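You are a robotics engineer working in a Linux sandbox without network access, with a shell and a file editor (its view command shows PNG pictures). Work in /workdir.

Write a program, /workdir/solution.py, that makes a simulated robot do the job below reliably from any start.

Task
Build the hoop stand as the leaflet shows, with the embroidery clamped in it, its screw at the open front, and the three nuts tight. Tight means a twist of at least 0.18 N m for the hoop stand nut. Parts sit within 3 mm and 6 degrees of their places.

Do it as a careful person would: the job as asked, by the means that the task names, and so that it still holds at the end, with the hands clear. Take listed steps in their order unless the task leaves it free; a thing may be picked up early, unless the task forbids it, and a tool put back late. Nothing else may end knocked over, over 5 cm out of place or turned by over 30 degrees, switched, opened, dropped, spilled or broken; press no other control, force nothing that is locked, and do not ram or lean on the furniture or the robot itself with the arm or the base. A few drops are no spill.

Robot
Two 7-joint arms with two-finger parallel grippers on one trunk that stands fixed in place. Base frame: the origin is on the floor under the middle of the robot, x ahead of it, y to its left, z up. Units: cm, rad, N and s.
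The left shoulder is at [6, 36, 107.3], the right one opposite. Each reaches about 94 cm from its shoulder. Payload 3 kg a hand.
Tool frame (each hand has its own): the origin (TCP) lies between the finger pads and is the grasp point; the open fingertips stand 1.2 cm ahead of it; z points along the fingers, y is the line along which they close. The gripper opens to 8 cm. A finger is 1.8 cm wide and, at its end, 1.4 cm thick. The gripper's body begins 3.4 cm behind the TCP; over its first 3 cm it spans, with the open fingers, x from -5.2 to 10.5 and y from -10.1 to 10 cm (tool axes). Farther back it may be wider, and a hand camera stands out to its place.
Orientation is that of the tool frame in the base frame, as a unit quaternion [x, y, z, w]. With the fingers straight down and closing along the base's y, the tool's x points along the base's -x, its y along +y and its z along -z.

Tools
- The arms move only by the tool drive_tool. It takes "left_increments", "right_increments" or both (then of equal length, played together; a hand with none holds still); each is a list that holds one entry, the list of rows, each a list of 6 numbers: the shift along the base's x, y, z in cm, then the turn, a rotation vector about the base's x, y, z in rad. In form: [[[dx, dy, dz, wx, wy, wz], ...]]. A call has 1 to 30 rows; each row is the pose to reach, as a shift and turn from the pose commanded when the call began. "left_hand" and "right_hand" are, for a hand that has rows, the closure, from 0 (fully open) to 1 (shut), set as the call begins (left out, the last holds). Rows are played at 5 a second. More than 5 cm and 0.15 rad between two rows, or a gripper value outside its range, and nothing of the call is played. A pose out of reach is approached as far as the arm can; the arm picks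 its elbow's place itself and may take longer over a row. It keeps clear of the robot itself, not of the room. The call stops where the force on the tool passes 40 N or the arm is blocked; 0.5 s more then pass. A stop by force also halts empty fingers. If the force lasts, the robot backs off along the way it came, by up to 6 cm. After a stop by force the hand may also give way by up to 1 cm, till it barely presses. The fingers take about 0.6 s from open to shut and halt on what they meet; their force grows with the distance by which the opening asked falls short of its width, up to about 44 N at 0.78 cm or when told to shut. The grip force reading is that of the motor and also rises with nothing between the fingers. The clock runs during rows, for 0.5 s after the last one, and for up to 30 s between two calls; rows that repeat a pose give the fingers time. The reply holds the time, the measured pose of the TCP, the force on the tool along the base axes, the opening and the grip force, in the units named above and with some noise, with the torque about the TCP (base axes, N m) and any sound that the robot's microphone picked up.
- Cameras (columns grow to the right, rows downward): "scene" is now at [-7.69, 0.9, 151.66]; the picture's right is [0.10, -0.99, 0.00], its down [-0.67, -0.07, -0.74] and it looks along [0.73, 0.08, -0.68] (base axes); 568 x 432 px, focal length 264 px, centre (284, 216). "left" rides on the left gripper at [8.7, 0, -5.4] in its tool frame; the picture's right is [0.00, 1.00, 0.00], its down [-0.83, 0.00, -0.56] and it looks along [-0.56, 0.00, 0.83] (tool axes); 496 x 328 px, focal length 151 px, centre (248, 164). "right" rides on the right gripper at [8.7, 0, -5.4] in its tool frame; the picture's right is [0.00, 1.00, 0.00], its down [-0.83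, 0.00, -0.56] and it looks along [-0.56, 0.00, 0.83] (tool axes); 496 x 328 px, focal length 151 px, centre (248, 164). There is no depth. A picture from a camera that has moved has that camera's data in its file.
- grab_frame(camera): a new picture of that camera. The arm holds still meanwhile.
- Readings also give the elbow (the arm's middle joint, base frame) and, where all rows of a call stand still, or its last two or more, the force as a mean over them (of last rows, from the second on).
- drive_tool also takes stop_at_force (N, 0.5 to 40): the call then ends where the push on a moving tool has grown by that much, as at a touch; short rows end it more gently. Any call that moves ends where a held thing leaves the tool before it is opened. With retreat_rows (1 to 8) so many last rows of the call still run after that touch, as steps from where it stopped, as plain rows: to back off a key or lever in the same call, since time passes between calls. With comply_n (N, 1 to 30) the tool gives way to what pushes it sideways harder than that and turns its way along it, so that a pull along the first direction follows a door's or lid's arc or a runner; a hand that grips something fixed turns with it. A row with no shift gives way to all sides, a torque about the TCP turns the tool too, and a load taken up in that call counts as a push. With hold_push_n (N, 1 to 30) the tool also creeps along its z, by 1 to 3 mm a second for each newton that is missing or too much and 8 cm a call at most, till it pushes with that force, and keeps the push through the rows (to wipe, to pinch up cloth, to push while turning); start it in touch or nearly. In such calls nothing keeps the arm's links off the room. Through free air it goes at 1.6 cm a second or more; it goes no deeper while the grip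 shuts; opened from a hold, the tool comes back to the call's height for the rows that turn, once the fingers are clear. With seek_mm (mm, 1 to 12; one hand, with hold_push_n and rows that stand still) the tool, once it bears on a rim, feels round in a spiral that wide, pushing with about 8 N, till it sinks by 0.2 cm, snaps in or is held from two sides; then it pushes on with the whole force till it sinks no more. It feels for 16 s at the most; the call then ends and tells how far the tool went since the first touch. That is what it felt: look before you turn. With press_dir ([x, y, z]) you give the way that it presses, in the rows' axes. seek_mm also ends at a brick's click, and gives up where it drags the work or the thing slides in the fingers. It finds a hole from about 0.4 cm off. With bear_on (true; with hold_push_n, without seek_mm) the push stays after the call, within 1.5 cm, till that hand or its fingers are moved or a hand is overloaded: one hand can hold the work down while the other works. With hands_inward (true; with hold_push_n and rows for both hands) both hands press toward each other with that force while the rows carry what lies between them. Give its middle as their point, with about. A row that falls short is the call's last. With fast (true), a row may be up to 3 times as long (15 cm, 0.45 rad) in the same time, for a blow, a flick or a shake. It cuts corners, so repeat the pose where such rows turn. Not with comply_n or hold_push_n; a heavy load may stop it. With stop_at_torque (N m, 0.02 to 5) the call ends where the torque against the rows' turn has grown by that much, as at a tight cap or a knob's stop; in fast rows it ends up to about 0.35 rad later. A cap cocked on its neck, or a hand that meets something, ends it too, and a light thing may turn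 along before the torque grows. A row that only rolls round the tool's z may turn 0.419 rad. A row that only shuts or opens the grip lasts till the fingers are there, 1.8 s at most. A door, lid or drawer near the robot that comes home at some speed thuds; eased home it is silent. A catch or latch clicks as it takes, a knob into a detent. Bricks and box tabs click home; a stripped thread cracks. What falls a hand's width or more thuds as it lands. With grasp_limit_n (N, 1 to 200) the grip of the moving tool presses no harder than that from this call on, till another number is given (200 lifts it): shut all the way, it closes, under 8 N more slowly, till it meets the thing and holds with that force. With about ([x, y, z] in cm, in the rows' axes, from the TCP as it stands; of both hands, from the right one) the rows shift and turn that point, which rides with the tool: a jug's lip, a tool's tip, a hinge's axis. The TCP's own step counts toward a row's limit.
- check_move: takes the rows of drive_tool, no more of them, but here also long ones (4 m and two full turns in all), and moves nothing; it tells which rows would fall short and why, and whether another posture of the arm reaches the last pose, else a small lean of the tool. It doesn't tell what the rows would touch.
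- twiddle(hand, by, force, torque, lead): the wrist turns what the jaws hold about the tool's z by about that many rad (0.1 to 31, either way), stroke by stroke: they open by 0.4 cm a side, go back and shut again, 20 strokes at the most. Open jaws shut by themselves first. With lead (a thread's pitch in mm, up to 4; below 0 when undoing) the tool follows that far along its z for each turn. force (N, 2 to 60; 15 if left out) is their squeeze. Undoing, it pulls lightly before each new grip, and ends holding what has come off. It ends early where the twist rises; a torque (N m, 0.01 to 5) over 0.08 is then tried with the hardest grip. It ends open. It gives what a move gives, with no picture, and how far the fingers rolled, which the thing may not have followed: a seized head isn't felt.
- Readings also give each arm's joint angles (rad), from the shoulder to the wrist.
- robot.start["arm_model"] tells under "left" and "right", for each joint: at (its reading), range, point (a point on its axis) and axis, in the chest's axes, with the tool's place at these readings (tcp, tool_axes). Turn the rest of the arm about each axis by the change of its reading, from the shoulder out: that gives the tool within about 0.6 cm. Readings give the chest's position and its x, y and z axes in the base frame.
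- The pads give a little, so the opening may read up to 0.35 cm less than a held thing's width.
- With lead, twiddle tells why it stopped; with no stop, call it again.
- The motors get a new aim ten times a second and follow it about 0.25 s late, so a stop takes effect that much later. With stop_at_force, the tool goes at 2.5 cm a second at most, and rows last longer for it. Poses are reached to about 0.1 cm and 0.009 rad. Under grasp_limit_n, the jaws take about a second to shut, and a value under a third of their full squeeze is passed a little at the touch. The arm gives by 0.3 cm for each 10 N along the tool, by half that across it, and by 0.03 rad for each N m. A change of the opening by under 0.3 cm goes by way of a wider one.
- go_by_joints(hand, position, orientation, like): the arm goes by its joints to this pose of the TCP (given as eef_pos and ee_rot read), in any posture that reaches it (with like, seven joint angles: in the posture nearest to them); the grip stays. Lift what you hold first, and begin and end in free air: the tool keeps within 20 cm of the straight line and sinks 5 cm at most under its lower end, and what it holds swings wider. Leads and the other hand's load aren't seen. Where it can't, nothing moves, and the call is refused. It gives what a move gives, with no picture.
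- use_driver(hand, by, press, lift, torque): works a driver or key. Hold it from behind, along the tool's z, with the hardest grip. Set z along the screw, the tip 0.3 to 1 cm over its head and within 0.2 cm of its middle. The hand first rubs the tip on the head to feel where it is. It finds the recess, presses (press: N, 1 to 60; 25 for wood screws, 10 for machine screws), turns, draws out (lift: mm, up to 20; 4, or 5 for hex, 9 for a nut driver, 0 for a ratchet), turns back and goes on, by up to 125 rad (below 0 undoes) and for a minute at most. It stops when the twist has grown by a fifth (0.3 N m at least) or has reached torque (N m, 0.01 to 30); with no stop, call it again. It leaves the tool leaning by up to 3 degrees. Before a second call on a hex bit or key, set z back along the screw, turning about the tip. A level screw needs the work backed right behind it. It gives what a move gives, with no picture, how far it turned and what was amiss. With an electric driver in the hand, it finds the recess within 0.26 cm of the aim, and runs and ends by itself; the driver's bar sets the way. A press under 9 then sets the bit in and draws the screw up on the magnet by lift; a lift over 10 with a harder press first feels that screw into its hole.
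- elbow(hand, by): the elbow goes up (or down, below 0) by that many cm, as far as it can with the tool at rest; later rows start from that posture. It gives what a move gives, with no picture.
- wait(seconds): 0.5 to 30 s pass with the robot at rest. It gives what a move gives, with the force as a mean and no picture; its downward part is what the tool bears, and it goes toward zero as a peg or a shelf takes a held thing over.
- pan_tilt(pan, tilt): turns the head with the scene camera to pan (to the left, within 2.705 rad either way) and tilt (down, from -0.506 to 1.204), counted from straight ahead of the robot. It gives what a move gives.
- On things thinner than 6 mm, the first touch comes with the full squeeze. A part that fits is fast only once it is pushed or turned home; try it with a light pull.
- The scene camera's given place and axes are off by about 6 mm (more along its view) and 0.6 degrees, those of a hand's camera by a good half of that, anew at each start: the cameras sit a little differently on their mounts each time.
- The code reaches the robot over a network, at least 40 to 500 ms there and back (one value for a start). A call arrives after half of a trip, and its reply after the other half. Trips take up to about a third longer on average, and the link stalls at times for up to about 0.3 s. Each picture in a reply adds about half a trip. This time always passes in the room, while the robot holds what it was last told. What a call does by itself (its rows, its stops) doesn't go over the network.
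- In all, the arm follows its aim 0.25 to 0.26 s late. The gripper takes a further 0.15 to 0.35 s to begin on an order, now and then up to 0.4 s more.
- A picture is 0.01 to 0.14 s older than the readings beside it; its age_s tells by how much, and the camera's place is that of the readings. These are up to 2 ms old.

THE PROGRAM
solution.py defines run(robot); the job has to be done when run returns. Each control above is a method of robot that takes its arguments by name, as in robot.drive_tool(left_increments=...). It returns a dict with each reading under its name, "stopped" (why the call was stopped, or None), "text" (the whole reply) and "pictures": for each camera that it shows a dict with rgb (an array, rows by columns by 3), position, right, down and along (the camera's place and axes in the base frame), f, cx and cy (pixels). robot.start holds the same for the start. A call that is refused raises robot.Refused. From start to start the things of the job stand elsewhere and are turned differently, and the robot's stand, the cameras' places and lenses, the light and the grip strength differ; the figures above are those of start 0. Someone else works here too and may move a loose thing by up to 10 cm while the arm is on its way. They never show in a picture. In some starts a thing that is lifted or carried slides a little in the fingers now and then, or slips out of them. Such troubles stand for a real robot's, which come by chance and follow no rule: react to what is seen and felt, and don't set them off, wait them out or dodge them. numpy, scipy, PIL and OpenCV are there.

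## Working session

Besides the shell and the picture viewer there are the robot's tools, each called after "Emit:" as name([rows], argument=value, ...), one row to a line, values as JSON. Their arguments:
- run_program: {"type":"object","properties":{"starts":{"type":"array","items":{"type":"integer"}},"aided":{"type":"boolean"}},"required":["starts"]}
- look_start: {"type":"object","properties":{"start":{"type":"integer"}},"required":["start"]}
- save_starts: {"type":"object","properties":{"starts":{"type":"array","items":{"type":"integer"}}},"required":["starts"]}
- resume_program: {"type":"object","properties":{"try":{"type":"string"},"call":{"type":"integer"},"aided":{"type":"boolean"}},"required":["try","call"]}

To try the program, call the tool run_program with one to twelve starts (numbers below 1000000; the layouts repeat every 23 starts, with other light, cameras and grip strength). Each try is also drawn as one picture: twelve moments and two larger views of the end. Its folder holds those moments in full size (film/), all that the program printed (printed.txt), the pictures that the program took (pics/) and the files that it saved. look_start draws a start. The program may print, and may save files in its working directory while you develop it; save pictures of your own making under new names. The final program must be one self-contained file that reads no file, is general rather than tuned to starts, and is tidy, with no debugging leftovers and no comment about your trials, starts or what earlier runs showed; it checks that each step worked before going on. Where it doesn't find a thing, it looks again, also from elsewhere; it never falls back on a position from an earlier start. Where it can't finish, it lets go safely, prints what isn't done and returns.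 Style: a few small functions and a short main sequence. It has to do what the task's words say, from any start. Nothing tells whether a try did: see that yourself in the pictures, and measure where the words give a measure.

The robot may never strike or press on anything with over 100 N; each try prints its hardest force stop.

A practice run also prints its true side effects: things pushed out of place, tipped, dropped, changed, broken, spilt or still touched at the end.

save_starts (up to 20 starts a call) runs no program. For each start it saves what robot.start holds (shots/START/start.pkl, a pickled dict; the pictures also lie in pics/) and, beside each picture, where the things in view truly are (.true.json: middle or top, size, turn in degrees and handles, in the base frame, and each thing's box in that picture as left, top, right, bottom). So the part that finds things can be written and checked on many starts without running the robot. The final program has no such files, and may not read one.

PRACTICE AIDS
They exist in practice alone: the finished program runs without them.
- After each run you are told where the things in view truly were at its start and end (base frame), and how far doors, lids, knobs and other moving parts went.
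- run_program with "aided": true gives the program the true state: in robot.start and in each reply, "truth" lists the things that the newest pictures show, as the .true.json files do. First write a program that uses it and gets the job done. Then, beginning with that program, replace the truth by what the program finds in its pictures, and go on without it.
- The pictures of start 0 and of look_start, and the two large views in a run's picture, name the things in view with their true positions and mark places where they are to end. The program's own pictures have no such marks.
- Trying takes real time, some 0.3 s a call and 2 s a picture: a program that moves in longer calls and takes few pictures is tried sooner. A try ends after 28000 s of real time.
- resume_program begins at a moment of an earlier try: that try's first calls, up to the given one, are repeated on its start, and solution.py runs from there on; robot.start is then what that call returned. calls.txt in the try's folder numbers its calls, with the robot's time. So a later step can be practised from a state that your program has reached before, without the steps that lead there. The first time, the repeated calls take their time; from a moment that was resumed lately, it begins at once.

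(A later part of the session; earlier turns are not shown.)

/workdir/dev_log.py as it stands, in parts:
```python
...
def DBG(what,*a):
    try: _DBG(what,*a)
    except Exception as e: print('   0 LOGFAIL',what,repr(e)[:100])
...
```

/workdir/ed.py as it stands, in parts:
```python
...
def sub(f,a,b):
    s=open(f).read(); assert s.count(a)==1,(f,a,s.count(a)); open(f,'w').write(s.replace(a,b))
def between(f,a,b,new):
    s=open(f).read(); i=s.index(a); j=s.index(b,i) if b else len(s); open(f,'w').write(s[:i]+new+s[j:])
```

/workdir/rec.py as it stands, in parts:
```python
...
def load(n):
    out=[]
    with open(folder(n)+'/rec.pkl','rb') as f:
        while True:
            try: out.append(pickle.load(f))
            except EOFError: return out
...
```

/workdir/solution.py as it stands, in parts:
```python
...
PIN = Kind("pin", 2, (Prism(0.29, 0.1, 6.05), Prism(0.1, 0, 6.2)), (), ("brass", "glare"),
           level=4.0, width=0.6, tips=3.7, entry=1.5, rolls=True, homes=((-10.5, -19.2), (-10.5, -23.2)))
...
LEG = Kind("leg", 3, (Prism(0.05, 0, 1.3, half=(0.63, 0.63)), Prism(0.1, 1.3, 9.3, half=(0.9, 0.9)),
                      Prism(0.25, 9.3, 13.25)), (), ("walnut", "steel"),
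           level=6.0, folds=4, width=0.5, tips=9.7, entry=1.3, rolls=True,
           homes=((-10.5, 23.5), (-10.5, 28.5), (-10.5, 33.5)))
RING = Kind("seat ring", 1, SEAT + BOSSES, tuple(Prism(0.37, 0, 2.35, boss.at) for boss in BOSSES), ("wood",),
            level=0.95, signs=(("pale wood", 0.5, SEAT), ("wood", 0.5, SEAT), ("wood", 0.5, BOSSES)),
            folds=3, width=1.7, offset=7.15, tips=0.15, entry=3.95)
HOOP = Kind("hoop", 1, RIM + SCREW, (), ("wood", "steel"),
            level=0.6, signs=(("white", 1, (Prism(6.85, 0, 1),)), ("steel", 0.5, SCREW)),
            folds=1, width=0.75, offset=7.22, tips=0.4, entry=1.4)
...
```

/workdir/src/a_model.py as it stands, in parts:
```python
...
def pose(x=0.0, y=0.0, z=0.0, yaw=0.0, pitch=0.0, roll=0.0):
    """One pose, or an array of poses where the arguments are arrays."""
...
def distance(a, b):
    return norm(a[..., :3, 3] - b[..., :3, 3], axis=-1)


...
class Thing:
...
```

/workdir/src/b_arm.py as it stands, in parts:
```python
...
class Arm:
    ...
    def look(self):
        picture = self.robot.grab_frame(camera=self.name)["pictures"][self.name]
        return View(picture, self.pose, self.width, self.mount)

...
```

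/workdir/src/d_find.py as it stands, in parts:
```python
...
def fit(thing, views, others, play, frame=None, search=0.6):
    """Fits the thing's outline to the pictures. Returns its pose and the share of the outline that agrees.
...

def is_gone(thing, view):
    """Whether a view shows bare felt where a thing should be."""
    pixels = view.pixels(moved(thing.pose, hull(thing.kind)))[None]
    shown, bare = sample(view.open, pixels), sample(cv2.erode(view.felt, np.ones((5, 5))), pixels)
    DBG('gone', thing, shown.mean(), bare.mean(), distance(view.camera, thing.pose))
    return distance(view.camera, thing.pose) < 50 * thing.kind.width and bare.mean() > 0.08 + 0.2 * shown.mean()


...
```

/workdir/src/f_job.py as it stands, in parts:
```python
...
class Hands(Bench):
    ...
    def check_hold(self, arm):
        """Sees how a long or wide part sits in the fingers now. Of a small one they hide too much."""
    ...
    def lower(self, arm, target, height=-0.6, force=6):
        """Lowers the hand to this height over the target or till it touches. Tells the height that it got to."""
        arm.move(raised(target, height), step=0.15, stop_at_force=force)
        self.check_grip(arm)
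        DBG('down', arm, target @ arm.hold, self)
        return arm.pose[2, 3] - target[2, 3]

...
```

```bash
cd /workdir && cat src/f_job.py
```

```text
# ---------------------------------------------------------------- the job

# Where the hands look at the board from: ahead of its middle, out to their side, yaw outwards, tilt.
LOOKOUTS = [(-12, 33, 0, -0.2), (-6, 22, 1.2, 0.1), (-8, 8, -0.3, 0), (-6, 20, -1.7, 0),
            (-1, 8, -3.1, -0.5), (-1, 30, -2.9, -0.4), (-10, 24, -2.6, -0.2)]

# Where a part is tried till it goes in: evenly spread, ever farther out.
PROBES = [pose(yaw=2.4 * k) @ pose(0.08 * np.sqrt(k), yaw=-2.4 * k) for k in (0, 2, 3, 4, 0, *range(5, 36))]


class Bench:
    """Knows where things are and takes the hands safely among them."""

    def __init__(self, robot):
        self.robot = robot
        self.arms = [Arm(robot, "left"), Arm(robot, "right")]
        self.things = []    # all that is known and in no hand, the board first
        self.base = None

    def loose(self, *kinds):
        return [thing for thing in self.things if thing.kind in kinds and thing.slot is None]

    def built(self, *kinds):
        return [thing for thing in self.things if thing.kind in kinds and thing.slot is not None]

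    def open_steps(self):
        return [(kind, slot) for kind, slot in STEPS
                if not any(distance(part.slot, slot) < 1 for part in self.built(kind))]

    def carrier(self):
        """The arm that has a part in its fingers, if there is one."""
        for arm in self.arms:
            if arm.load and not -0.45 < arm.width - arm.load.kind.width < 0.5:
                arm.load = None
        return next((arm for arm in self.arms if arm.load), None)

    def check_grip(self, arm):
        if arm.load and self.carrier() is not arm:
            raise Setback("a part has slipped out of the fingers")

    def follow_base(self):
        for part in self.built(*KINDS):
            part.pose = self.base.pose @ part.slot

    def go(self, arm, goal, opening=None):
        """Takes the hand to the goal through free air."""
        load = moved(arm.hold, hull(arm.load.kind)) if arm.load else None
        for start in (arm.aim, raised(arm.aim, 2), raised(arm.aim, 5)):
            way = route(arm, start, goal, self.things, arm.width if opening is None else opening, load)
            if way:
                stopped = arm.move(start, *way, opening=opening)
                self.check_grip(arm)
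                arm.raise_elbow()
                if not stopped and distance(arm.pose, goal) < 1:
                    return
                break
        arm.shunned.append(goal)
        raise Setback(f"the {arm.name} hand did not get through")

    def travel(self, arm, goal, opening=None):
        """Like go, after sending the other hand to its rest."""
        other, = without(self.arms, arm)
        if distance(other.pose, other.rest) > 3:
            self.go(other, other.rest)
        if opening or not is_near(arm.aim, goal):
            self.go(arm, goal, opening)

    def look_round(self, arm):
        views = []
        for x, y, yaw, tilt in LOOKOUTS:
            lookout = self.things[0].pose @ tool(x, y * arm.side, 20, yaw * arm.side, tilt)
            while arm.posture(lookout)[0] < 1.5 and lookout[0, 3] > 60:
                lookout = pose(-1) @ lookout
            with contextlib.suppress(Setback):
                self.travel(arm, lookout, 8)
            views.append(arm.look())
        if self.base is None:
            arm.mount = calibrate(views, self.things[0].pose)
        return views

    def survey(self):
        """Looks at the board from all sides and finds the base and every loose part."""
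        if self.base is None:
            for arm in self.arms:
                arm.move(raised(arm.pose, max(0, 102 - arm.pose[2, 3])), arm.rest, opening=8)
            self.things = [find_board([arm.look() for arm in self.arms])]
        views = [view for arm in self.arms for view in self.look_round(arm)]
        if self.base is None:
            self.things = [find_board(views)]
        hints = [part.pose for part in self.loose(BASE)]
        bases = find(BASE, 1, views, self.things[:1], hints, self.built(*KINDS))
        if not bases:
            raise Setback("the base is not in sight")
        self.base = bases[0]
        self.follow_base()
        known = self.things[:1] + bases + self.built(*KINDS)
        due = [(kind, slot) for kind, slot in self.open_steps() if kind is self.open_steps()[0][0]]
        for kind in KINDS[1:]:
            count, hints = kind.count - len(self.built(kind)), [part.pose for part in self.loose(kind)]
            hints += [self.base.pose @ slot for same, slot in due if same is kind]
            known += find(kind, count, views, known, hints) if count else []
        self.things = known
        for step in due:
            self.adopt(*step)
        DBG('things', self)

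    def adopt(self, kind, slot):
        """Counts a loose part as built in if it sits in this place."""
        goal = self.base.pose @ slot
        for part in self.loose(kind):
            turn = heading(part.pose[:3, 0]) - heading(goal[:3, 0])
            twisted = kind.folds and abs(wrapped(turn, 2 * np.pi / kind.folds)) > 0.08
            if distance(part.pose, goal) < 0.4 and part.pose[2, 2] > 0.995 and not twisted:
                part.slot = slot @ pose(yaw=turn * (kind.folds > 1))

    def look(self, arm):
        """A new view, in which nothing may be missing."""
        view = arm.look()
        for part in self.things[1:]:
            if is_gone(part, view):
                raise Setback(f"the {part.kind.name} is not where it was")
        return view

    def sees_base(self, arm):
        things = self.things + ([Thing(arm.load.kind, arm.pose @ arm.hold)] if arm.load else [])
        seen = track(self.base, [self.look(arm)], things, search=0.6)
        self.follow_base()
        return seen

    def check_stand(self, arm, lookout):
        """Corrects the stand's pose from a view, from in front of it if the base is hidden from this lookout."""
        front = tool(self.base.pose[0, 3] - 15, self.base.pose[1, 3] + 6 * arm.side, 98)
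        for where in [front] if self.built(HOOP) else [lookout, raised(front, 4)]:
            self.travel(arm, where)
            if self.sees_base(arm):
                return
        raise Setback("the stand is not where it was")

    def check_seat(self, arm, part):
        """Sees that a part is in its place on the stand."""
        seen = track(part, [arm.look()], self.things)
        DBG('placed', part, self.base.pose @ part.slot, self)
        if not seen or distance(part.pose, self.base.pose @ part.slot) > 0.7:
            part.slot = None
            raise Setback(f"the {part.kind.name} is not in its place")


class Hands(Bench):
    """Takes, carries and sets down parts."""

    def close_in(self, arm, kind, target):
        """Lowers the open hand onto a part and grips it. Returns the target in the hand's frame."""
        if arm.move(raised(target, 2.2), step=1.0) or arm.move(raised(target, 0.3), step=0.5, stop_at_force=6):
            arm.move(raised(arm.pose, 3))
            raise Setback(f"the hand met something over the {kind.name}")
        return self.pinch(arm, kind, target)

    def pinch(self, arm, kind, target):
        arm.move(target, step=0.15, stop_at_force=6)
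        error = inv(arm.pose) @ target
        arm.grip(0)
        if not -0.45 < arm.width - kind.width < 0.3:
            self.let_go(arm, kind)
            raise Setback(f"the fingers missed the {kind.name}")
        return pose(error[0, 3], 0, error[2, 3], pitch=error[0, 2])

    def let_go(self, arm, kind):
        arm.grip(max(opening_for(kind), arm.width + 1))
        arm.move(raised(arm.aim, 2.2), ready(arm.aim), step=1.0)

    def take(self, part, arm, where, grasp):
        kind, part.pose = part.kind, where
        self.travel(arm, ready(grasp_at(kind, where, grasp)), opening_for(kind))
        if not track(part, [self.look(arm)], self.things) or distance(part.pose, where) > 0.7:
            raise Setback(f"the {kind.name} is not where it was")
        target = grasp_at(kind, part.pose, grasp)
        arm.hold = self.close_in(arm, kind, target) @ inv(target) @ part.pose
        arm.load = part
        self.things.remove(part)
        DBG('held', arm, 'gripped')
        threaded = kind.entry if kind.homes or part.pose[2, 3] > FELT + 1.8 else 0
        arm.move(raised(arm.aim, 2.2 + threaded), raised(ready(arm.aim), threaded), step=0.7)
        DBG('held', arm, 'lifted')
        self.check_grip(arm)

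    def check_hold(self, arm):
        """Sees how a long or wide part sits in the fingers now. Of a small one they hide too much."""
        view, held = self.look(arm), Thing(arm.load.kind, arm.pose @ arm.hold)
        _, unmoved = fit(held, [view], self.things, (0.03, 0.03, 0.03, 0.002, 0.002, 0.002), arm.pose, 0.1)
        if held.kind.offset:
            play, needed = (0.1, 0.05, 0.1, 0.05, 0.05, 0.02), max(unmoved - 0.05, 0.3)
        else:
            play, needed = (0.02, 0.02, 0.02, 0.003, 0.1, 0.003), max(unmoved + 0.25, 0.5)
        for search in (1.0, 0.4):
            held.pose, support = fit(held, [view], self.things, play, arm.pose, search)
        DBG('hold', arm, held.pose, unmoved, support)
        if support > needed and held.kind in (PIN, LEG, RING, HOOP):
            arm.hold = inv(arm.pose) @ held.pose

    def lower(self, arm, target, height=-0.6, force=6):
        """Lowers the hand to this height over the target or till it touches. Tells the height that it got to."""
        arm.move(raised(target, height), step=0.15, stop_at_force=force)
        self.check_grip(arm)
        DBG('down', arm, target @ arm.hold, self)
        return arm.pose[2, 3] - target[2, 3]

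    def nut_bites(self, arm, target):
        """Presses a nut onto its stud and tries by a light pull whether the thread has taken it."""
        weight = arm.feel(3)[0]
        self.lower(arm, target)
        pressed = arm.aim
        arm.move(raised(pressed, 0.35), step=0.1)
        pull = arm.feel(3)[0] - weight
        arm.move(pressed, step=0.1)
        return pull > 0.45

    def slides_in(self, arm, target):
        """Lowers the load into its place as far as it goes. Tells whether it has gone in."""
        kind, axis = arm.load.kind, arm.hold[:3, 2]
        if kind.offset:     # a wide part that is held up on one side tips in the fingers
            height = self.lower(arm, target, kind.entry - 0.9)
            self.check_hold(arm)
            if height > kind.entry - 0.6 or norm(arm.hold[:3, 2] - axis) > 0.035:
                return False
        height, last = kind.entry, np.inf
        while kind.drop + 0.3 < height < last - 0.2:
            height, last = self.lower(arm, target, kind.drop or -0.6), height
        return height < kind.entry - 0.6

    def insert(self, arm, goal):
        """Feels for the hole round the goal and slides the load in."""
        kind = arm.load.kind
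        for count, probe in enumerate(PROBES):
            target = probe @ goal @ inv(arm.hold)
            over = hover(kind, target) if count < 3 else raised(target, kind.entry + 0.5)
            arm.move(over, step=0.5)
            DBG('over', arm, goal, self)
            if (self.nut_bites if kind is NUT else self.slides_in)(arm, target):
                return
            early = arm.pose[2, 3] - target[2, 3] - kind.entry
            arm.move(over, step=0.5)
            if kind.offset:
                self.check_hold(arm)
            elif early > 0.3:   # the part has slid down in the fingers
                arm.hold = arm.hold @ pose(z=-early)
        arm.move(hover(kind, target), step=0.5)
        raise Setback(f"the {kind.name} does not go into its place")

    def release(self, arm, goal):
        part, where = arm.load, arm.pose @ arm.hold
        part.pose, arm.load = pose(*where[:2, 3] - goal[:2, 3]) @ goal, None
        self.things.append(part)
        self.let_go(arm, part.kind)
        return part

    def set_down(self, arm, spot, into_hole):
        goal = plan_put(arm, spot, self.things)
        self.travel(arm, hover(arm.load.kind, goal @ inv(arm.hold)))
        self.check_hold(arm)
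        if into_hole and not lies(spot):
            self.insert(arm, goal)
        else:
            self.lower(arm, goal @ inv(arm.hold), force=3)
        self.release(arm, goal)

    def empty_hands(self):
        """Sets a part that is still held back where it was taken from, or else on the felt."""
        arm = self.carrier()
        for spot in [arm.load.pose] + free_spots(arm.load, arm.pose, self.things) if arm else []:
            try:
                return self.set_down(arm, spot, spot is arm.load.pose and bool(arm.load.kind.homes))
            except Setback:
                if not self.carrier():
                    return None
        if arm:
            raise Setback(f"the {arm.load.kind.name} cannot be set down")

    def build_in(self, arm, slot):
        """Sets the load into its place on the base and checks that it sits there."""
        goal = plan_put(arm, self.base.pose @ slot, self.things)
        slot = inv(self.base.pose) @ goal
        self.check_stand(arm, hover(arm.load.kind, goal @ inv(arm.hold)))
        self.travel(arm, hover(arm.load.kind, self.base.pose @ slot @ inv(arm.hold)))
        self.check_hold(arm)
        self.insert(arm, self.base.pose @ slot)
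        part = self.release(arm, self.base.pose @ slot)
        part.slot = slot
        self.check_seat(arm, part)

    def park(self, part, goal, suits):
        """Moves a part to a place to wait that suits: a free hole for a pin or leg, else the felt."""
        holes = [self.base.pose @ slot for kind, slot in self.open_steps() if kind is part.kind]
        spots = holes if part.kind.homes else free_spots(part, goal, self.things)
        spots += free_spots(part, goal, self.things, lying=True) if lies(part.pose) else []
        for least, spot in itertools.product((1.4, 0), spots if plan_grasp(self.arms, part, self.things)[0] > -9 else []):
            plan = plan_move(self.arms, part, spot, self.things, least)
            if plan and suits(Thing(part.kind, spot)):
                self.take(part, *plan)
                self.set_down(plan[0], spot, bool(part.kind.homes))
                return True
        return False

    def slide_base(self, shift, grips):
        """Slides the base between both hands."""
        for arm in self.arms:
            self.go(arm, arm.rest, 0)
        for arm, grip in zip(self.arms, grips):
            self.go(arm, raised(self.base.pose @ grip, 7))
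        for arm, grip in zip(self.arms, grips):
            if not self.sees_base(arm):
                raise Setback("the base is not where it was")
            if arm.move(raised(self.base.pose @ grip, 3), self.base.pose @ grip, step=0.5, stop_at_force=6):
                arm.move(raised(arm.pose, 4))
                raise Setback("the hand met something beside the base")
        left, right = self.arms
        between = left.pose[:3, 3] - right.pose[:3, 3]
        slack = 0.7 * between / norm(between)   # the right hand takes this up as the hands close in
        steps = pose(*(np.clip(np.linspace(-0.3, 1.2, 30), 0, 1)[:, None] * (shift - slack)).T)
        reply = self.robot.drive_tool(**left.rows(steps @ left.pose), **right.rows(steps @ right.pose),
                                      hands_inward=True, hold_push_n=12, about=(between / 2).tolist())
        self.base.pose = pose(*shift) @ self.base.pose
        self.follow_base()
        for arm in self.arms:
            arm.read(reply)
            arm.aim = arm.pose
            away = pose(*slack * arm.side) @ arm.pose
            arm.move(away, raised(away, 9), step=1.0)
        if not track(self.base, [arm.look() for arm in self.arms], self.things, search=2.0):
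            raise Setback("the base did not come along")
        self.follow_base()


class Job(Hands):
    """The leaflet's steps."""

    def draw_base_near(self, holes):
        """Brings these holes of the base within easy reach, after clearing its way."""
        small = (PURPLE, BLUE, NUT)
        for _ in range(5):
            if remoteness(self.arms, moved(self.base.pose, np.array([(*at, 0) for at in holes]))).max() < 86:
                return
            plans = [(plan_slide(self.arms, self.base, holes, without(self.things, *self.loose(*kinds))), bother, kinds)
                     for bother, kinds in ((0, ()), (0.7, small), (4, (*small, RING, HOOP)))]
            (_, shift, hands, swept), _, kinds = min(plans, key=lambda plan: plan[0][0] + plan[1])
            DBG('slide', np.array([plan[0][0] for plan in plans]), shift)
            if shift is None:
                return
            if not kinds:
                return self.slide_base(shift, inv(self.base.pose) @ hands)
            part = min(self.loose(*kinds), key=lambda part: gap(swept, [part]).min())
            if not self.park(part, self.base.pose, lambda there: gap(swept, [there]).min() > 1.5):
                raise Setback(f"the {part.kind.name} is in the way of the base")

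    def clear_front(self):
        """Moves the discs and nuts that the stand will keep the hands from once it is up."""
        top = [Thing(kind, self.base.pose @ slot) for kind, slot in STEPS if kind in (LEG, RING, HOOP)]
        for part in self.loose(DISC, NUT):
            def in_the_open(there):
                return plan_move(self.arms, there, raised(there.pose, 15), without(self.things, part) + top, 1.45)

            if not in_the_open(part):
                self.park(part, part.pose, lambda there: distance(there.pose, top[-1].pose) > 21 and in_the_open(there))

    def fetch(self, kind, goal):
        """Takes a loose part so that it can go to the goal, by way of another place where that is needed."""
        for least in (0.9, 0.9, 0.0, 0.0):
            parts = sorted(self.loose(kind), key=lambda part: distance(part.pose, goal))
            for part in parts:
                plan = plan_move(self.arms, part, goal, self.things, least)
                if plan:
                    self.take(part, *plan)
                    return plan[0]
            for part in parts:
                others = without(self.things, part)
                if self.park(part, goal, lambda there: plan_move(self.arms, there, goal, others, least + 0.1)):
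                    break
        raise Setback(f"no {kind.name} is in sight and within reach")

    def add_next_part(self):
        kind = self.open_steps()[0][0]
        if not self.carrier():
            self.draw_base_near(PIN_HOLES if kind in (PIN, PURPLE, BLUE) else MORTISES)
            if kind in (LEG, RING):
                self.clear_front()
        slot = max((slot for same, slot in self.open_steps() if same is kind),
                   key=lambda slot: remoteness(self.arms[kind is PIN:], (self.base.pose @ slot)[:3, 3]))
        DBG('step', kind, slot, self)
        self.build_in(self.carrier() or self.fetch(kind, self.base.pose @ slot), slot)

    def centre_hoop(self):
        """Sees whether the hoop lies true in the ring, and shifts it by its rim if not."""
        hoop, = self.built(HOOP)
        _, arm, grasp = plan_grasp(self.arms, hoop, self.things)
        for _ in range(3):
            self.check_stand(arm, None)
            self.check_seat(arm, hoop)
            goal = self.base.pose @ hoop.slot
            if distance(hoop.pose, goal) < 0.13 and abs(hoop.pose[:3, 0] @ goal[:3, 1]) < 0.04:
                return
            self.travel(arm, ready(hoop.pose @ grasp), opening_for(HOOP))
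            self.close_in(arm, HOOP, hoop.pose @ grasp)
            arm.move(goal @ grasp, step=0.1, stop_at_force=6)
            self.let_go(arm, HOOP)

    def stroke(self, arm, nut, start, angle, twist):
        """Turns the gripped nut on by up to this angle. Tells whether the wrist felt the twist."""
        turned = strained = 0.0
        felt = arm.twist if nut.twist else 0.0
        for _ in range(14):
            step = min(angle - turned, angle if max(felt, nut.twist) < SNUG else max(twist - felt, 0.04))
            goal = pose(*start[:3, 3] - UP * LEAD * (turned + step), -turned - step) @ pose(*-start[:3, 3]) @ start
            stopped = arm.move(goal, turn=0.14 if step > 0.3 else 0.05, stop_at_torque=SNUG if step > 0.3 else 0.3)
            step = np.clip(wrapped(heading(start[:3, 1]) - heading(arm.pose[:3, 1])) - turned, 0, step)
            turned, strained = turned + step, strained + step * (felt > TIGHT)
            nut.slot = raised(nut.slot, max(-LEAD * step, NUT_HOME - nut.slot[2, 3]))
            felt = arm.feel(4)[1] if stopped or arm.twist > SNUG else 0.0
            nut.twist = max(nut.twist, felt) if felt > SNUG else nut.twist
            DBG('stroke', arm, turned, stopped)
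            if felt > twist or strained > 0.4:
                return True
            if turned > angle - 0.1:
                break
        return False

    def tighten(self, nut, twist):
        """Turns a nut clockwise, stroke by stroke, till the wrist feels this twist."""
        arm, grasp, angle = plan_strokes(self.arms, nut, self.things)
        DBG('strokes', arm.name, arm.coordinates(pose(*nut.pose[:3, 3]) @ grasp), angle)
        self.check_stand(arm, None)
        self.travel(arm, ready(pose(*nut.pose[:3, 3]) @ grasp), opening_for(NUT))
        self.look(arm)
        for count in range(int(9 * 2 * np.pi / angle)):
            start = pose(*(self.base.pose @ nut.slot)[:3, 3]) @ grasp
            if count:
                arm.grip(opening_for(NUT))
                arm.move(start, turn=0.3, fast=True)
            (self.pinch if count else self.close_in)(arm, NUT, start)
            if self.stroke(arm, nut, start, angle, twist):
                return self.let_go(arm, NUT)
        self.let_go(arm, NUT)
        raise Setback("a nut does not get tight")

    def clamp_hoop(self):
        """Runs all nuts down on the centred hoop, then draws them tight."""
        DBG('step', HOOP, np.eye(4), self)
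        if not any(nut.twist for nut in self.built(NUT)):
            self.centre_hoop()
        for enough, twist in ((SNUG, SNUG), (TIGHT, AMPLE)):
            for nut in self.built(NUT)[::-1]:
                if nut.twist < enough:
                    self.tighten(nut, twist)

    def finish(self):
        """Sets down what is still held, takes the hands away and tells what is not done."""
        for step in [self.empty_hands] + [functools.partial(self.go, arm, arm.rest) for arm in self.arms]:
            try:
                step()
            except (Setback, self.robot.Refused) as setback:
                print("At the end:", setback)
        undone = [f"a {kind.name} is not built in" for kind, _ in self.open_steps()]
        undone += ["a nut is not tight" for nut in self.built(NUT) if nut.twist < TIGHT]
        print("Not done: " + "; ".join(undone) if undone else "The hoop stand is built and its nuts are tight.")
        DBG('end', self)


def run(robot):
    job, stuck = Job(robot), []
    while len(stuck) < 20 and stuck.count(len(job.open_steps())) < 5:
        try:
            job.empty_hands()
            job.survey()
            while job.open_steps():
                job.add_next_part()
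            job.clamp_hoop()
            break
        except (Setback, robot.Refused) as setback:
            print("Looking again:", setback)
            stuck.append(len(job.open_steps()))
    job.finish()
```

```bash
cd /workdir && cat t12.py; cat build.sh; cat dev_log.py; cat dev_rec.py; cat ed.py; cat mkres.py; cat lg.sh
```

```text
from t10 import *
rng=np.random.default_rng(0)
def search(th,v,H,oth):
    frame=H@pose(pitch=np.arctan2(-(inv(H)@th.pose)[0,2],-(inv(H)@th.pose)[2,2]))
    out=[]
    for s in (0,.6,1.2,1.8):
        t=Thing(th.kind,th.pose@pose(z=-s))
        for r in (.7,.3): t.pose,sup=fit(t,[v],oth,(.02,.02,.3,.003,.08,.003),frame,r)
        out.append((sup,t.pose))
    return out
for n,d,v,H,th,oth,T in holds(22,ST,sys.argv[1].split(',')):
    tilt=np.arctan2(d['hold'][0,2],-d['hold'][2,2]); o='%s %d %.2f'%(n,d['k'],tilt)
    for s,p in ((0,0),(rng.uniform(0,2),rng.uniform(-.1,.1))):
        t=Thing(th.kind,H@pose(pitch=p)@d['hold']@pose(z=s))
        _,s0=fit(t,[v],oth,(0.03, 0.03, 0.03, 0.002, 0.002, 0.002),H,.1)
        R=search(t,v,H,oth); sup,P=max(R,key=lambda r:r[0]); e=err(th.kind,P,T); e0=err(th.kind,t.pose,T)
        o+=' | %.2f %.2f t%.0f s%.2f > %.2f %.2f t%.0f s%.2f'%(norm(e0[:2]),e0[2],e0[4],s0,norm(e[:2]),e[2],e[4],sup)
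    print(o)
#!/bin/bash
# ./build.sh dev  -> logging build;  ./build.sh -> final build
cd /workdir
if [ "$1" = dev ]; then cat src/*.py dev_rec.py dev_log.py > solution.py; else cat src/*.py | grep -vE '^\s*DBG(FIT)?\(' > solution.py; fi
python3 -c "import runpy; runpy.run_path('solution.py')" && wc -l solution.py


np.set_printoptions(suppress=True, precision=2, linewidth=200)
NAMES={'base':'stand base','pin':'pin','purple reel':'purple','blue reel':'blue','leg':'leg','seat ring':'ring','hoop':'beaded','disc':'disc','nut':'stand nut'}
def true_pose(kind,t):
    y=np.radians(t['yaw']+90); c=np.array(t['centre'],float)
    c[:2]+=np.array([np.cos(y),np.sin(y)])*{'seat ring':-.95,'hoop':.6}.get(kind.name,0)
    return pose(*c,y)
def err(kind,P,T):
    best=None
    for t in T:
        if NAMES[kind.name] not in t['name']: continue
        Q=true_pose(kind,t); d=moved(P,np.array([[0,0,kind.height/2]]))[0]-Q[:3,3]
        e=np.r_[d,np.degrees(wrapped(heading(P[:2,0])-heading(Q[:2,0]),2*np.pi/kind.folds)) if kind.folds else 0,np.degrees(np.arccos(min(1,P[2,2])))-t['tilt']]
        if best is None or norm(d)<norm(best[:3]): best=e
    return best if best is not None else np.full(5,99.)
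REC=[]
def DBGFIT(l): pass
def _f(v): return '['+' '.join('%.2f'%x for x in v)+']'
def _e(kind,P):
    e=err(kind,P,REC[0].truth); return '' if e[0]==99 else 'err(%.2f %.2f %.2f y%.0f t%.0f)'%tuple(e)
def _rel(kind,slot):
    T=REC[0].truth; b=[t for t in T if 'stand base' in t['name']]
    if not b: return ''
    e=err(kind,true_pose(BASE,b[0])@pose(z=-1)@slot,T); return 'TRUE-rel(%.2f %.2f %.2f y%.0f t%.0f)'%tuple(-e)
def DBG(what,*a):
    try: _DBG(what,*a)
    except Exception as e: print('   0 LOGFAIL',what,repr(e)[:100])
def _DBG(what,*a):
    R=REC[0]; h='%4d %5.0fs p%d %s'%(R.n,R.last['t'],R.k-1,what)
    if what in('track','guess'): print(h,a[0].kind.name,_f(a[1][:3,3]),'moved %.2f'%distance(a[0].pose,a[1]),'sup %.2f'%a[2],'lying'*int(lies(a[1])),_e(a[0].kind,a[1]))
    elif what=='things': print(h,len(a[0].things),'; '.join('%s %s'%(t.kind.name[:4],np.round(t.pose[:3,3],1)) for t in a[0].things if t.slot is None))
    elif what=='plan': print(h,a[0].name,_f(a[0].coordinates(a[1])),_f(a[0].coordinates(a[2])),'%.2f'%a[3])
    elif what=='held':
        if a[1]=='gripped' and R.truth: a[0].look(); R.note(dict(what='grip',k=R.k-1,kind=a[0].load.kind.name,hold=a[0].hold,mount=a[0].mount))
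        print(h,a[1],a[0].load.kind.name,'w',a[0].width,_e(a[0].load.kind,a[0].pose@a[0].hold),'elbow',a[0].elbow.round(),'settle',getattr(R,'st','')); R.st=''
    elif what=='hold':
        d=inv(a[0].pose)@a[1]@inv(a[0].hold); k=a[0].load.kind
        print(h,k.name,'sup %.2f -> %.2f'%a[2:4],'shift',_f(d[:3,3]),'rot',_f(np.degrees(Rotation.from_matrix(d[:3,:3]).as_rotvec())),'old',_e(k,a[0].pose@a[0].hold),'new',_e(k,a[1]))
        R.note(dict(what='hold',k=R.k-1,kind=k.name,hold=a[0].hold,mount=a[0].mount))
    elif what in('over','down'): print(h,a[0].load.kind.name,_f((a[0].pose@a[0].hold-a[1])[:3,3]),'f',a[0].force,'w',a[0].width,_rel(a[0].load.kind,inv(a[2].base.pose)@a[1]),getattr(R,'st','')); R.st=''
    elif what=='placed': print(h,a[0].kind.name,'seen',_f((a[0].pose-a[1])[:3,3]),_rel(a[0].kind,inv(a[2].base.pose)@a[1]))
    elif what=='step': print(h,a[0].name,_f(a[1][:3,3]),'-----------'); R.tag=a[0].name; R.note(dict(what='state',kind='',n=R.n,state=([(t.kind.name,t.pose,t.slot,t.twist) for t in a[2].things],[(m.mount,m.load and (m.load.kind.name,m.load.pose),m.hold) for m in a[2].arms])))
    elif what=='stroke':
        T=R.truth; n=min([t for t in T if 'stand nut' in t['name']],key=lambda t:norm(t['centre']-a[0].pose[:3,3]),default=None)
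        print(h,'%.2f'%a[1],_f(a[0].pose[:3,3]),'twist',a[0].twist,'f',a[0].force,'w',a[0].width,n and (n['centre'],n['yaw']),_rel(HOOP,pose(*RING_CENTRE,10.97)),'STOP'*bool(a[2]),getattr(R,'st','')); R.st=''
    elif what=='gone':
        if a[2]>.08 and a[3]<50*a[0].kind.width: print(h,a[0].kind.name,_f(a[1:]))
    elif what=='settle': R.st=getattr(R,'st','')+' %.0f'%(100*norm(a[0]))
    elif what=='end':
        R.grab_frame(camera='scene') if R.truth else 0
        for kind,slot in STEPS: print(h,kind.name,_rel(kind,slot))
        print(h,[l for l in R.last['text'].split('\n') if 'so far' in l])
    else: print(h,*a)
_run=run
def run(robot):
    import sys,traceback
    REC.append(Recorder(robot)); out=sys.stdout; sys.stdout=open('log.txt','w',buffering=1)
    try: _run(REC[0])
    except Exception: traceback.print_exc(file=sys.stdout)
    finally:
        sys.stdout.close(); sys.stdout=out
        print(''.join(l for l in open('log.txt') if not l[:4].strip().isdigit())[-300:])


import pickle as _pickle
class Recorder:
    def __init__(s, robot):
        s._r = robot; s.start = robot.start; s.Refused = robot.Refused; s.n = 0; s.st = ''; s.tag = ''; s.last = robot.start; s.truth = robot.start.get('truth', [])
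        s.f = open('rec.pkl', 'wb'); s.k = 0; s.g = open('notes.pkl', 'wb'); s.seen = set()
    def note(s, d): _pickle.dump(d, s.g); s.g.flush()
    def __getattr__(s, name):
        fn = getattr(s._r, name)
        def call(**kw):
            s.n += 1
            r = fn(**kw)
            if 'truth' in r: s.truth = r['truth']
            if 'left_width' in r: s.last = r
            for l in r['text'].split('\n'):
                if ('sound' in l or 'heard' in l or 'hardest' in l or 'stops so far' in l) and (l not in s.seen or 'so far' not in l): s.seen.add(l); print('%4d NOTE' % s.n, l[:160])
            if r.get('stopped') and name == 'drive_tool' and 'as was asked' not in r['stopped']: print('%4d STOP' % s.n, str(r['stopped'])[:130])
            if name == 'grab_frame':
                c = kw['camera']
                _pickle.dump(dict(k=s.k, n=s.n, tag=s.tag, cam=c, pic=r['pictures'][c], truth=r.get('truth'), last={k: v for k, v in s.last.items() if k.startswith(c) or k == 't'}), s.f); s.f.flush(); s.k += 1
            return r
        return call
A,B,C,D,P,J=['/workdir/src/'+f+'.py' for f in ('a_model','b_arm','c_view','d_find','e_plan','f_job')]
def sub(f,a,b):
    s=open(f).read(); assert s.count(a)==1,(f,a,s.count(a)); open(f,'w').write(s.replace(a,b))
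def between(f,a,b,new):
    s=open(f).read(); i=s.index(a); j=s.index(b,i) if b else len(s); open(f,'w').write(s[:i]+new+s[j:])
# mkres.py run:start n  -> dev solution.py that resumes from the state noted at call n
import sys,os,pickle
from t10 import notes
st,=[d['state'] for d in notes(sys.argv[1]) if d['what']=='state' and d['n']==int(sys.argv[2])][-1:]
os.system('./build.sh dev')
open('solution.py','a').write('''
_st=_pickle.loads(%r); _survey=Job.survey
def _first(s):
    K={k.name:k for k in KINDS+[BOARD]}; Job.survey=_survey
    s.things=[Thing(K[t[0]],*t[1:]) for t in _st[0]]; s.base=s.things[1]
    for a,(m,l,h) in zip(s.arms,_st[1]): a.mount=m; a.load=l and Thing(K[l[0]],l[1]); a.hold=h
Job.survey=_first
'''%pickle.dumps(st))
#!/bin/bash
# lg.sh run start [from to]: compact log
f=runs/$(printf %03d $1)_start$2/log.txt
python3 - $f ${3:-0} ${4:-99999} <<'P'
import sys,re
L=open(sys.argv[1]).read().split('\n'); a,b=int(sys.argv[2]),int(sys.argv[3]); n=0
sv={l[:4] for l in L if ' things ' in l}
for l in L:
    if l[:4].strip().isdigit(): n=int(l[:4])
    if not a<=n<=b or ' guess ' in l or ' end ' in l: continue
    if l[:4] in sv and ' track ' in l: continue
    if ' things ' in l: l=l[:28]
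    print(l[:175].replace('-0.00','0').replace('0.00','0').replace(' 0.',' .').replace('-0.','-.').replace('(0.','(.').replace('[0.','[.').replace('  ',' '))
P
```

```bash
cd /workdir && cat > /tmp/e.py <<'E'
from ed import *
between(J,'    def check_hold(self, arm):','    def lower(self','''    def check_hold(self, arm):
        """Sees how a long or wide part sits in the fingers now. Of a small one they hide too much."""
        view = self.look(arm)
        if arm.load.kind in (PIN, LEG, RING, HOOP):
            arm.hold = seen_hold(arm, view, self.things)

''')
sub(D,'def is_gone(thing, view):','''def seen_hold(arm, view, things):
    """The pose of the arm's load in the hand, as the hand's own camera shows it."""
    kind, where = arm.load.kind, arm.pose @ arm.hold
    _, unmoved = fit(Thing(kind, where), [view], things, (0.03, 0.03, 0.03, 0.002, 0.002, 0.002), arm.pose, 0.1)
    if kind.offset:
        frame, slides = arm.pose, [0]
        play, needed = (0.1, 0.05, 0.1, 0.05, 0.05, 0.02), max(unmoved - 0.05, 0.3)
    else:
        frame, slides = arm.pose @ pose(pitch=np.arctan2(-arm.hold[0, 2], -arm.hold[2, 2])), [0, 0.6, 1.2, 1.8]
        play, needed = (0.02, 0.02, 0.3, 0.003, 0.08 if kind is LEG else 0.005, 0.003), max(unmoved + 0.08, 0.6)
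    fits = []
    for slide in slides:
        held = Thing(kind, where @ pose(z=-slide))
        for search in (0.9, 0.35):
            held.pose, support = fit(held, [view], things, play, frame, search)
        fits.append((support, held.pose))
    support, seen = max(fits, key=lambda entry: entry[0])
    DBG('hold', arm, seen, unmoved, support)
    if support < needed or kind is PIN and distance(seen, where) < 0.5:
        return arm.hold
    return inv(arm.pose) @ seen


def is_gone(thing, view):''')
E
python3 /tmp/e.py 2>&1 || PYTHONPATH=/workdir python3 /tmp/e.py; export OMP_NUM_THREADS=1; ./build.sh dev; cat t8.py; cat t7.py
```

```text
1519 solution.py
# dry run with a perfect mock robot, to catch plain errors
from t7 import *
class MR:
    class Refused(Exception): pass
    def __init__(s): s.P={n:tool(54,y,104) for n,y in (('left',36),('right',-36))}; s.W=dict(left=8,right=8); s.t=0; s.n=0; s.tw=0; s.ang={}
    def rep(s):
        r={'stopped':None,'text':'','t':s.t,'truth':TR}; s.n+=1
        for n in s.P: r.update({n+'_eef_pos':s.P[n][:3,3],n+'_ee_rot':Rotation.from_matrix(s.P[n][:3,:3]).as_quat(),n+'_width':s.W[n],n+'_ft_force':[0,0,-1.*s.z0],n+'_wrist_torque':[0,0,s.tw],n+'_elbow':[0,0,0]})
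        return r
    z0=0
    def elbow(s,**k): return s.rep()
    def wait(s,seconds): s.t+=seconds; return s.rep()
    def drive_tool(s,**k):
        for n in s.P:
            if n+'_increments' in k:
                R=np.array(k[n+'_increments'][0]); assert len(R)<=30; s.t+=.2*len(R)+.7
                Q=Rotation.from_rotvec(np.r_[np.zeros((1,3)),R[:,3:]]); f=3 if k.get('fast') else 1
                assert norm(np.diff(np.r_[np.zeros((1,3)),R[:,:3]],axis=0),axis=1).max()<=5*f and (Q[1:]*Q[:-1].inv()).magnitude().max()<=.15*f,(Q[1:]*Q[:-1].inv()).magnitude().max()
                s.P[n]=s.P[n].copy(); s.P[n][:3,3]+=R[-1,:3]; s.P[n][:3,:3]=Q[-1].as_matrix()@s.P[n][:3,:3]
                near=min(s.j.things[2:],key=lambda t:gap(s.P[n][None,:3,3]-[0,0,.7],[t])[0]-(t.kind is NUT)*.5)
                if n+'_hand' in k: s.W[n]=8*(1-k[n+'_hand']) or (near.kind.width-.1)*(gap(s.P[n][None,:3,3],[near])[0]<1.5)
                s.tw=0; s.z0=abs(R[-1,2]-.35)<.01
                if near.kind is NUT and near.slot is not None and s.W[n]<3: s.ang[near]=s.ang.get(near,0)-R[-1,5]; s.tw=np.clip((s.ang[near]-39)*.55,0,.33)
        return s.rep()
exec(open('dev_rec.py').read()+open('dev_log.py').read(),dv.__dict__); os.chdir('/workdir'); dv.track=lambda *a,**k:True; dv.fit=lambda t,*a,**k:(t.pose,.9); Arm.look=lambda s:None; Job.survey=lambda s:None; dv.is_gone=lambda *a:False
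for n in eval('np.r_[%s]'%sys.argv[1]):
    TR=json.load(open(f'shots/{n}/pics/000_scene.true.json'))['things']; r=MR(); r.start=r.rep(); r.grab_frame=lambda camera:dict(text='',pictures={camera:0}); L=layout(n); os.chdir('/tmp'); dv.REC[:]=[dv.Recorder(r)]; os.chdir('/workdir'); j=r.j=Job(dv.REC[0]); j.things=L; j.base=j.things[1]; t=time.time()
    while j.open_steps(): j.add_next_part()
    t1=r.t; j.clamp_hoop(); j.finish(); print(n,'sim',t1,r.t,'calls',r.n,'cpu',time.time()-t)
# offline planning check on the true layouts
import dv,json
from dv import *
from multiprocessing import Pool
class FR:
    def wait(s,seconds):
        r={'stopped':None}
        for n,y in (('left',36),('right',-36)): r.update({n+'_eef_pos':[54,y,104],n+'_ee_rot':[0,1,0,0],n+'_width':8,n+'_ft_force':[0,0,0],n+'_wrist_torque':[0,0,0],n+'_elbow':[0,0,0]})
        return r
def layout(s):
    T={}
    for c in ['scene','left','right']:
        for t in json.load(open(f'shots/{s}/pics/000_{c}.true.json'))['things']: T[(t['name'],tuple(t['centre']))]=t
    T=list(T.values()); things=[Thing(BOARD,trueboard([dict(truth=T)]))]
    for kind in KINDS:
        for t in T:
            if NAMES[kind.name] in t['name']:
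                y=np.radians(t['yaw']+90); c=np.array(t['centre'],float); c[:2]+=np.array([np.cos(y),np.sin(y)])*{'seat ring':-.95,'hoop':.6}.get(kind.name,0)
                th=Thing(kind,pose(*c,y,np.pi/2*(t['tilt']>45))@pose(z=-kind.height/2)); th.pose=rested(th,things[0]); things.append(th)
    return things
class J(Job):
    def take(s,part,arm,where,grasp):
        t=grasp_at(part.kind,where,grasp); arm.load=part; arm.hold=inv(t)@where; s.things.remove(part); c=arm.coordinates(t); e=ease_at_part(arm,t[None],part.kind,where,s.things)[0]; s.out.append('%s%s%d'%(part.kind.name[:2],arm.name[0].upper(),round(-c[4]/.15))+('?%.1f'%e if e<.4 else ''))
    def set_down(s,arm,spot,h): arm.load.pose=plan_put(arm,spot,s.things); s.things.append(arm.load); arm.load=None; s.out.append('>(%.0f,%.0f)'%tuple(spot[:2,3]))
    def build_in(s,arm,slot):
        g=plan_put(arm,s.base.pose@slot,s.things); t=g@inv(arm.hold); e=ease_at_part(arm,t[None],arm.load.kind,g,s.things)[0]
        s.out[-1]+=('!%.1f'%e if e<.4 else ''); arm.load.pose=g; arm.load.slot=inv(s.base.pose)@g; s.things.append(arm.load); arm.load=None
    def slide_base(s,shift,grips):
        s.out.append('SLIDE%s'%(shift[:2])); s.base.pose=pose(*shift)@s.base.pose; s.follow_base()
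    def centre_hoop(s): m,a,g=plan_grasp(s.arms,s.built(HOOP)[0],s.things); s.out.append('C%s%.1f'%(a.name[0].upper(),m))
    def tighten(s,nut,tw): a,g,an=plan_strokes(s.arms,nut,s.things); nut.twist=1; s.out.append('T%s%.0f/%.1f'%(a.name[0].upper(),-a.coordinates(g)[4]/.15,an))
def one(n):
    dv.DBG=lambda *a:0
    j=J(FR()); j.out=[]; j.things=layout(n); j.base=[t for t in j.things if t.kind is BASE][0]; t=time.time()
    try:
        while j.open_steps(): j.add_next_part()
        j.clamp_hoop()
    except Setback as e: j.out.append('FAIL '+str(e))
    return '%d (%d things, %.0fs) '%(n,len(j.things),time.time()-t)+' '.join(j.out)
if __name__=='__main__':
    for r in Pool(2).imap(one,eval('np.r_[%s]'%sys.argv[1]).tolist()): print(r,flush=True)
```

```bash
cd /workdir && export OMP_NUM_THREADS=1; cat dv.py | head -30; timeout 500 python3 t8.py 13 >/tmp/o.txt 2>&1; grep -c LOGFAIL /tmp/o.txt; grep LOGFAIL /tmp/o.txt | sort | uniq -c | head; tail -5 /tmp/o.txt
```

```text
import sys,time,os,pickle
from rec import *
np.set_printoptions(suppress=True,precision=3,linewidth=170)
def DBG(*a): print(*a)
for f in sorted(glob.glob('/workdir/src/*.py')): exec(compile(open(f).read(),f,'exec'))
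SUR=['19:%d'%s for s in [92, 96, 98, 99, 104, 106, 107, 108, 109, 111, 113, 114]]+['18:100']
def handpose(s):
    T=pose(*s['last'][s['cam']+'_eef_pos']); T[:3,:3]=Rotation.from_quat(s['last'][s['cam']+'_ee_rot']).as_matrix(); return T
def mkview(s,mount=np.eye(4)): return View(s['pic'],handpose(s),s['last'][s['cam']+'_width'],mount)
def alltruth(S):
    T={}
    for s in S:
        for t in s['truth']:
            if not any(k[0]==t['name'] and norm(np.array(k[1])-t['centre'])<.5 for k in T): T[(t['name'],tuple(t['centre']))]=t
    return list(T.values())
def trueboard(S):
    T=alltruth(S); p=np.mean([t['centre'] for t in T if 'pin' in t['name']],0); l=np.mean([t['centre'] for t in T if 'leg' in t['name']],0)
    return pose(p[0],p[1],75,heading(l-p)-np.pi/2)@pose(10.5,21.2,0)
def mounts(n,S):
    f=folder(n)+'/mounts.pkl'
    if not os.path.exists(f):
        pickle.dump({c:calibrate([mkview(s) for s in S if s['cam']==c],trueboard(S)) for c in ('left','right')},open(f,'wb'))
    return pickle.load(open(f,'rb'))
def views(n):
    S=load(n); M=mounts(n,S); return S,[mkview(s,M[s['cam']]) for s in S]
FITS=[]
def DBGFIT(l): FITS[:]=[l]
def drawfit(k=0,size=300,l=None):
    l=l or FITS[0]; view,points,normals,found,worth,_=l['seen'][k]
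    px=view.pixels(moved(l['trials'][0],points)); c=(px.min(0)+px.max(0))/2; h=(px.max(0)-px.min(0)).max()/2+6; z=size/2/h
0
 715  1491s p-1 end nut TRUE-rel(-24.93 -2.80 -13.78 y-0 t-0)
 715  1491s p-1 end nut TRUE-rel(-11.73 -10.42 -13.78 y-0 t-0)
 715  1491s p-1 end nut TRUE-rel(-11.73 -0.78 -13.78 y-0 t-0)
 715  1491s p-1 end []
13 sim 708.1999999999994 1490.8999999999917 calls 716 cpu 17.149804830551147
```

```bash
cd /workdir && export OMP_NUM_THREADS=1; timeout 560 python3 t7.py 0:23
```

```text
0 (17 things, 11s) SLIDE[-6.5  0. ] piL2 piR3 puL4 blR3 diL0 >(74,22) nuR0 >(72,-15) leL3 leL2 leL-2 seL0 hoR0 diR4 diL1 diL1 nuL3 nuR0 nuL0 CL1.0 TL-0/2.6 TL-0/2.6 TL3/1.3
1 (17 things, 18s) blR0 >(71,-26) SLIDE[-6.5  3. ] piL4 piR2 puR-5 blR2 diR0 >(72,-24) leR3 leR2 leL2 seL0 hoR0 diR4 diL1!0.3 diR1 nuR4 nuR2 nuR0 CR1.0 TR-0/2.6 TL-0/2.6 TR3/1.3
2 (17 things, 12s) SLIDE[-6.5  0. ] piL2 piR3 puL-4 blR-3 diR0 >(72,-17) nuR0 >(62,-26) leL3 leL2 leL2 seL0 hoR1 diR4 diR1 diL1!0.3 nuL3 nuR0 nuR1 CL1.0 TL-0/2.6 TR-0/2.6 TL3/1.3
3 (17 things, 12s) SLIDE[-6.5  3. ] piL4 piR2 puL3 blR2 diR0 >(72,-24) leR3 leR2 leL2 seL0 hoR0 diR4 diL1!0.3 diR1 nuR4 nuR2 nuR0 CR1.0 TR-0/2.6 TL-0/2.6 TR3/1.3
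4 (17 things, 17s) puL0 >(71,21) SLIDE[-6.5  0. ] piL2 piR3 puL2 blR3 diL0 >(75,22) nuR0 >(71,-17) leL3 leL2 leL2 seL0 hoR0 diR4 diL1 diL1 nuL3 nuR0 nuR1 CL1.0 TL-0/2.6 TR-0/2.6 TL3/1.3
5 (17 things, 12s) SLIDE[-6.5  0. ] piL2 piR3 puL2 blR3 diR0 >(72,-17) nuR0 >(62,-26) leL3 leL2 leL2 seL0 hoR1 diR4 diR1 diL1!0.3 nuL3 nuR0 nuR1 CL1.0 TL-0/2.6 TR-0/2.6 TL3/1.3
6 (17 things, 19s) blL0 >(71,21) SLIDE[-6.5  0. ] piL2 piR3 puR0 >(71,-14) puL3 blL-6!0.3 diL0 >(75,22) nuR0 >(71,-17) leL3 leL2 leL2 seL0 hoR0 diR4 diL1 diL1 nuL3 nuR0 nuR1 CL1.0 TL-0/2.6 TR-0/2.6 TL3/1.3
7 (17 things, 32s) nuR0 >(62,-21) nuR0 >(62,-14) SLIDE[-3.5 -0.5] piR4 piR1 puR-4 blR1 diL-1?0.0 >(78,13) nuR0 >(62,-36) leR2 leR2 leL2 seL0 hoR0 diR2 diL1!0.3 diL2 nuR3 nuR1 nuR0 CR1.0 TR-0/2.6 TL-0/2.6 TR2/1.6
8 (17 things, 179s) SLIDE[-2.  0.] piL-5!0.1 piR4 puR0 >(67,-14) puL-6!0.2 blR-5 diR0 >(77,-22) nuR0 >(67,-31) leR5 leL2 leL2 seL0 hoR0 diR4!0.3 diL1!0.3 diR1 nuR4!0.4 nuR2 nuR0 CR1.0 TR-0/2.6 TL-0/2.6 TR-5/0.5
9 (17 things, 14s) SLIDE[-6.5  0. ] piL3 piR2 puL3 blR2 diL-4?0.2 >(75,17) nuR-1 >(71,-22) leR3 leL2 leL2 seL0 hoR0 diR3 diL1!0.3 diL1 nuR3 nuR1 nuR0 CR1.0 TR-0/2.6 TL-0/2.6 TR3/1.3
10 (17 things, 12s) SLIDE[-6.5  0. ] piL3 piR2 puR-5!0.2 blR2 diL0 >(75,17) nuR0 >(72,-21) leR3 leL2 leL2 seL0 hoR0 diR3 diL1!0.3 diL1 nuR3 nuR1 nuR0 CR1.0 TR-0/2.6 TL-0/2.6 TR3/1.3
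11 (17 things, 23s) blR0 >(62,-21) SLIDE[-6.5 -3. ] piL2 piR3 puR0 >(71,-12) puL2 blR3 nuR0 >(62,-21) leL3 leL2 leL-2 seL0 hoR0 diR4 diL1 diL1!0.3 nuL4 nuR2 nuR2 CL1.0 TL-0/2.6 TL-0/2.6 TL3/1.3
12 (17 things, 13s) piL0 piL0 puR1 blR3 >(62,-24) blL3 leL3 leL2 leL2 seL0 hoR0 >(78,-7) hoL1 diL2!0.0 diL2 diL-1 nuL3 nuL2 nuL0 CL1.0 TL-0/2.6 TL3/1.8 TL3/1.3
13 (17 things, 11s) SLIDE[-6.5 -1. ] piL2 piR4 puL2 blR4 nuR0 >(71,-13) leL3 leL2 leL-2 seL0 hoR1 diR4!0.3 diL2 diL1!0.3 nuL3 nuR1 nuR2 CL1.0 TL-0/2.6 TL-0/2.6 TL3/1.3
14 (17 things, 98s) puR2 >(67,-8) SLIDE[-6.5 -5.5] piR-6!0.3 piR3 puR-5!0.2 blR3 nuL1 >(76,6) nuR0 >(67,-36) leR4 leL2 leR5 seL3 hoR0 diR4 diR1 diR1!0.3 nuR3 SLIDE[-1.  0.] nuL1 nuR0 CR1.0 TR-0/2.6 TR-0/2.6 TR4/1.6
15 (17 things, 35s) SLIDE[-6.5  3.5] piL3 piL-5 puL-4 blR1 >(76,0) blL-5 diL2 >(76,-4) leL3 leL2 leL2 seL0 hoR3!0.3 diL3 diR2 diL1!0.3 nuL4 nuR2 nuL0 CL1.0 TL-0/2.6 TL-0/2.6 TL4/1.6
16 (17 things, 18s) SLIDE[-6.5  0. ] piL2 piR3 puL3 blR-5 diL0 >(75,22) nuR-3?0.3 >(71,-17) leL3 nuR0 >(62,-26) leL2 leL2 seL0 hoR0 diR4 diL1 diL1 nuR-4 nuR0 nuR1 CL1.0 TL-0/2.6 TR-0/2.6 TL3/1.3
17 (17 things, 12s) SLIDE[-6.5  0. ] piL2 piR3 puL2 blR3 diL0 >(71,22) nuR0 >(72,-16) leL3 leL2 leL2 seL0 hoR0 diR4 diL1 diL1 nuL3 nuR0 nuR1 CL1.0 TL-0/2.6 TR-0/2.6 TL3/1.3
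18 (17 things, 12s) SLIDE[-6.5  0. ] piL2 piR3 puL-6 blR3 diL0 >(75,22) nuR0 >(71,-17) leL3 leL2 leL2 seL0 hoR0 diR4 diL1 diL1 nuL3 nuR0 nuR1 CL1.0 TL-0/2.6 TR-0/2.6 TL3/1.3
19 (17 things, 12s) SLIDE[-6.5  4. ] piL4 piR2 puR-5 blR2 diR0 >(72,-24) leR3 leR2 leL2 seL0 hoR0 diR4 diL1!0.3 diR1 nuR4 nuR1 nuR0 CR1.0 TR-0/2.6 TL-0/2.6 TR3/1.3
20 (17 things, 13s) SLIDE[-6.5  0. ] piL2 piR3 puR0 >(72,-15) puL3 blR3 diL0 >(75,22) nuL0 >(62,-11) leL3 leL2 leL2 seL0 hoR0 diR4 diL1 diL1 nuL3 nuR0 nuL0 CL1.0 TL-0/2.6 TR-0/2.6 TL3/1.3
21 (17 things, 21s) SLIDE[-6.  -1.5] piL2 piR4 puR0 >(62,2) puL2 blR-4 diL0?0.2 >(72,27) nuR1 >(71,-14) nuR-1?0.1 >(62,-21) leL3 leL2 leL-2 seL0 hoR3 diL3 diL1 diL1 nuL3 nuR0 nuL2 CL1.0 TL-0/2.6 TL-0/2.6 TL3/1.3
22 (17 things, 13s) SLIDE[-6.5  0. ] piL2 piR3 puL2 blR3 diR0 >(72,-17) nuR0 >(62,-26) leL3 leL2 leL2 seL0 hoR1 diR4 diR1 diL1!0.3 nuL3 nuR0 nuR1 CL1.0 TL-0/2.6 TR-0/2.6 TL3/1.3
```

```bash
cd /workdir && ./build.sh dev
```

```text
1519 solution.py
```

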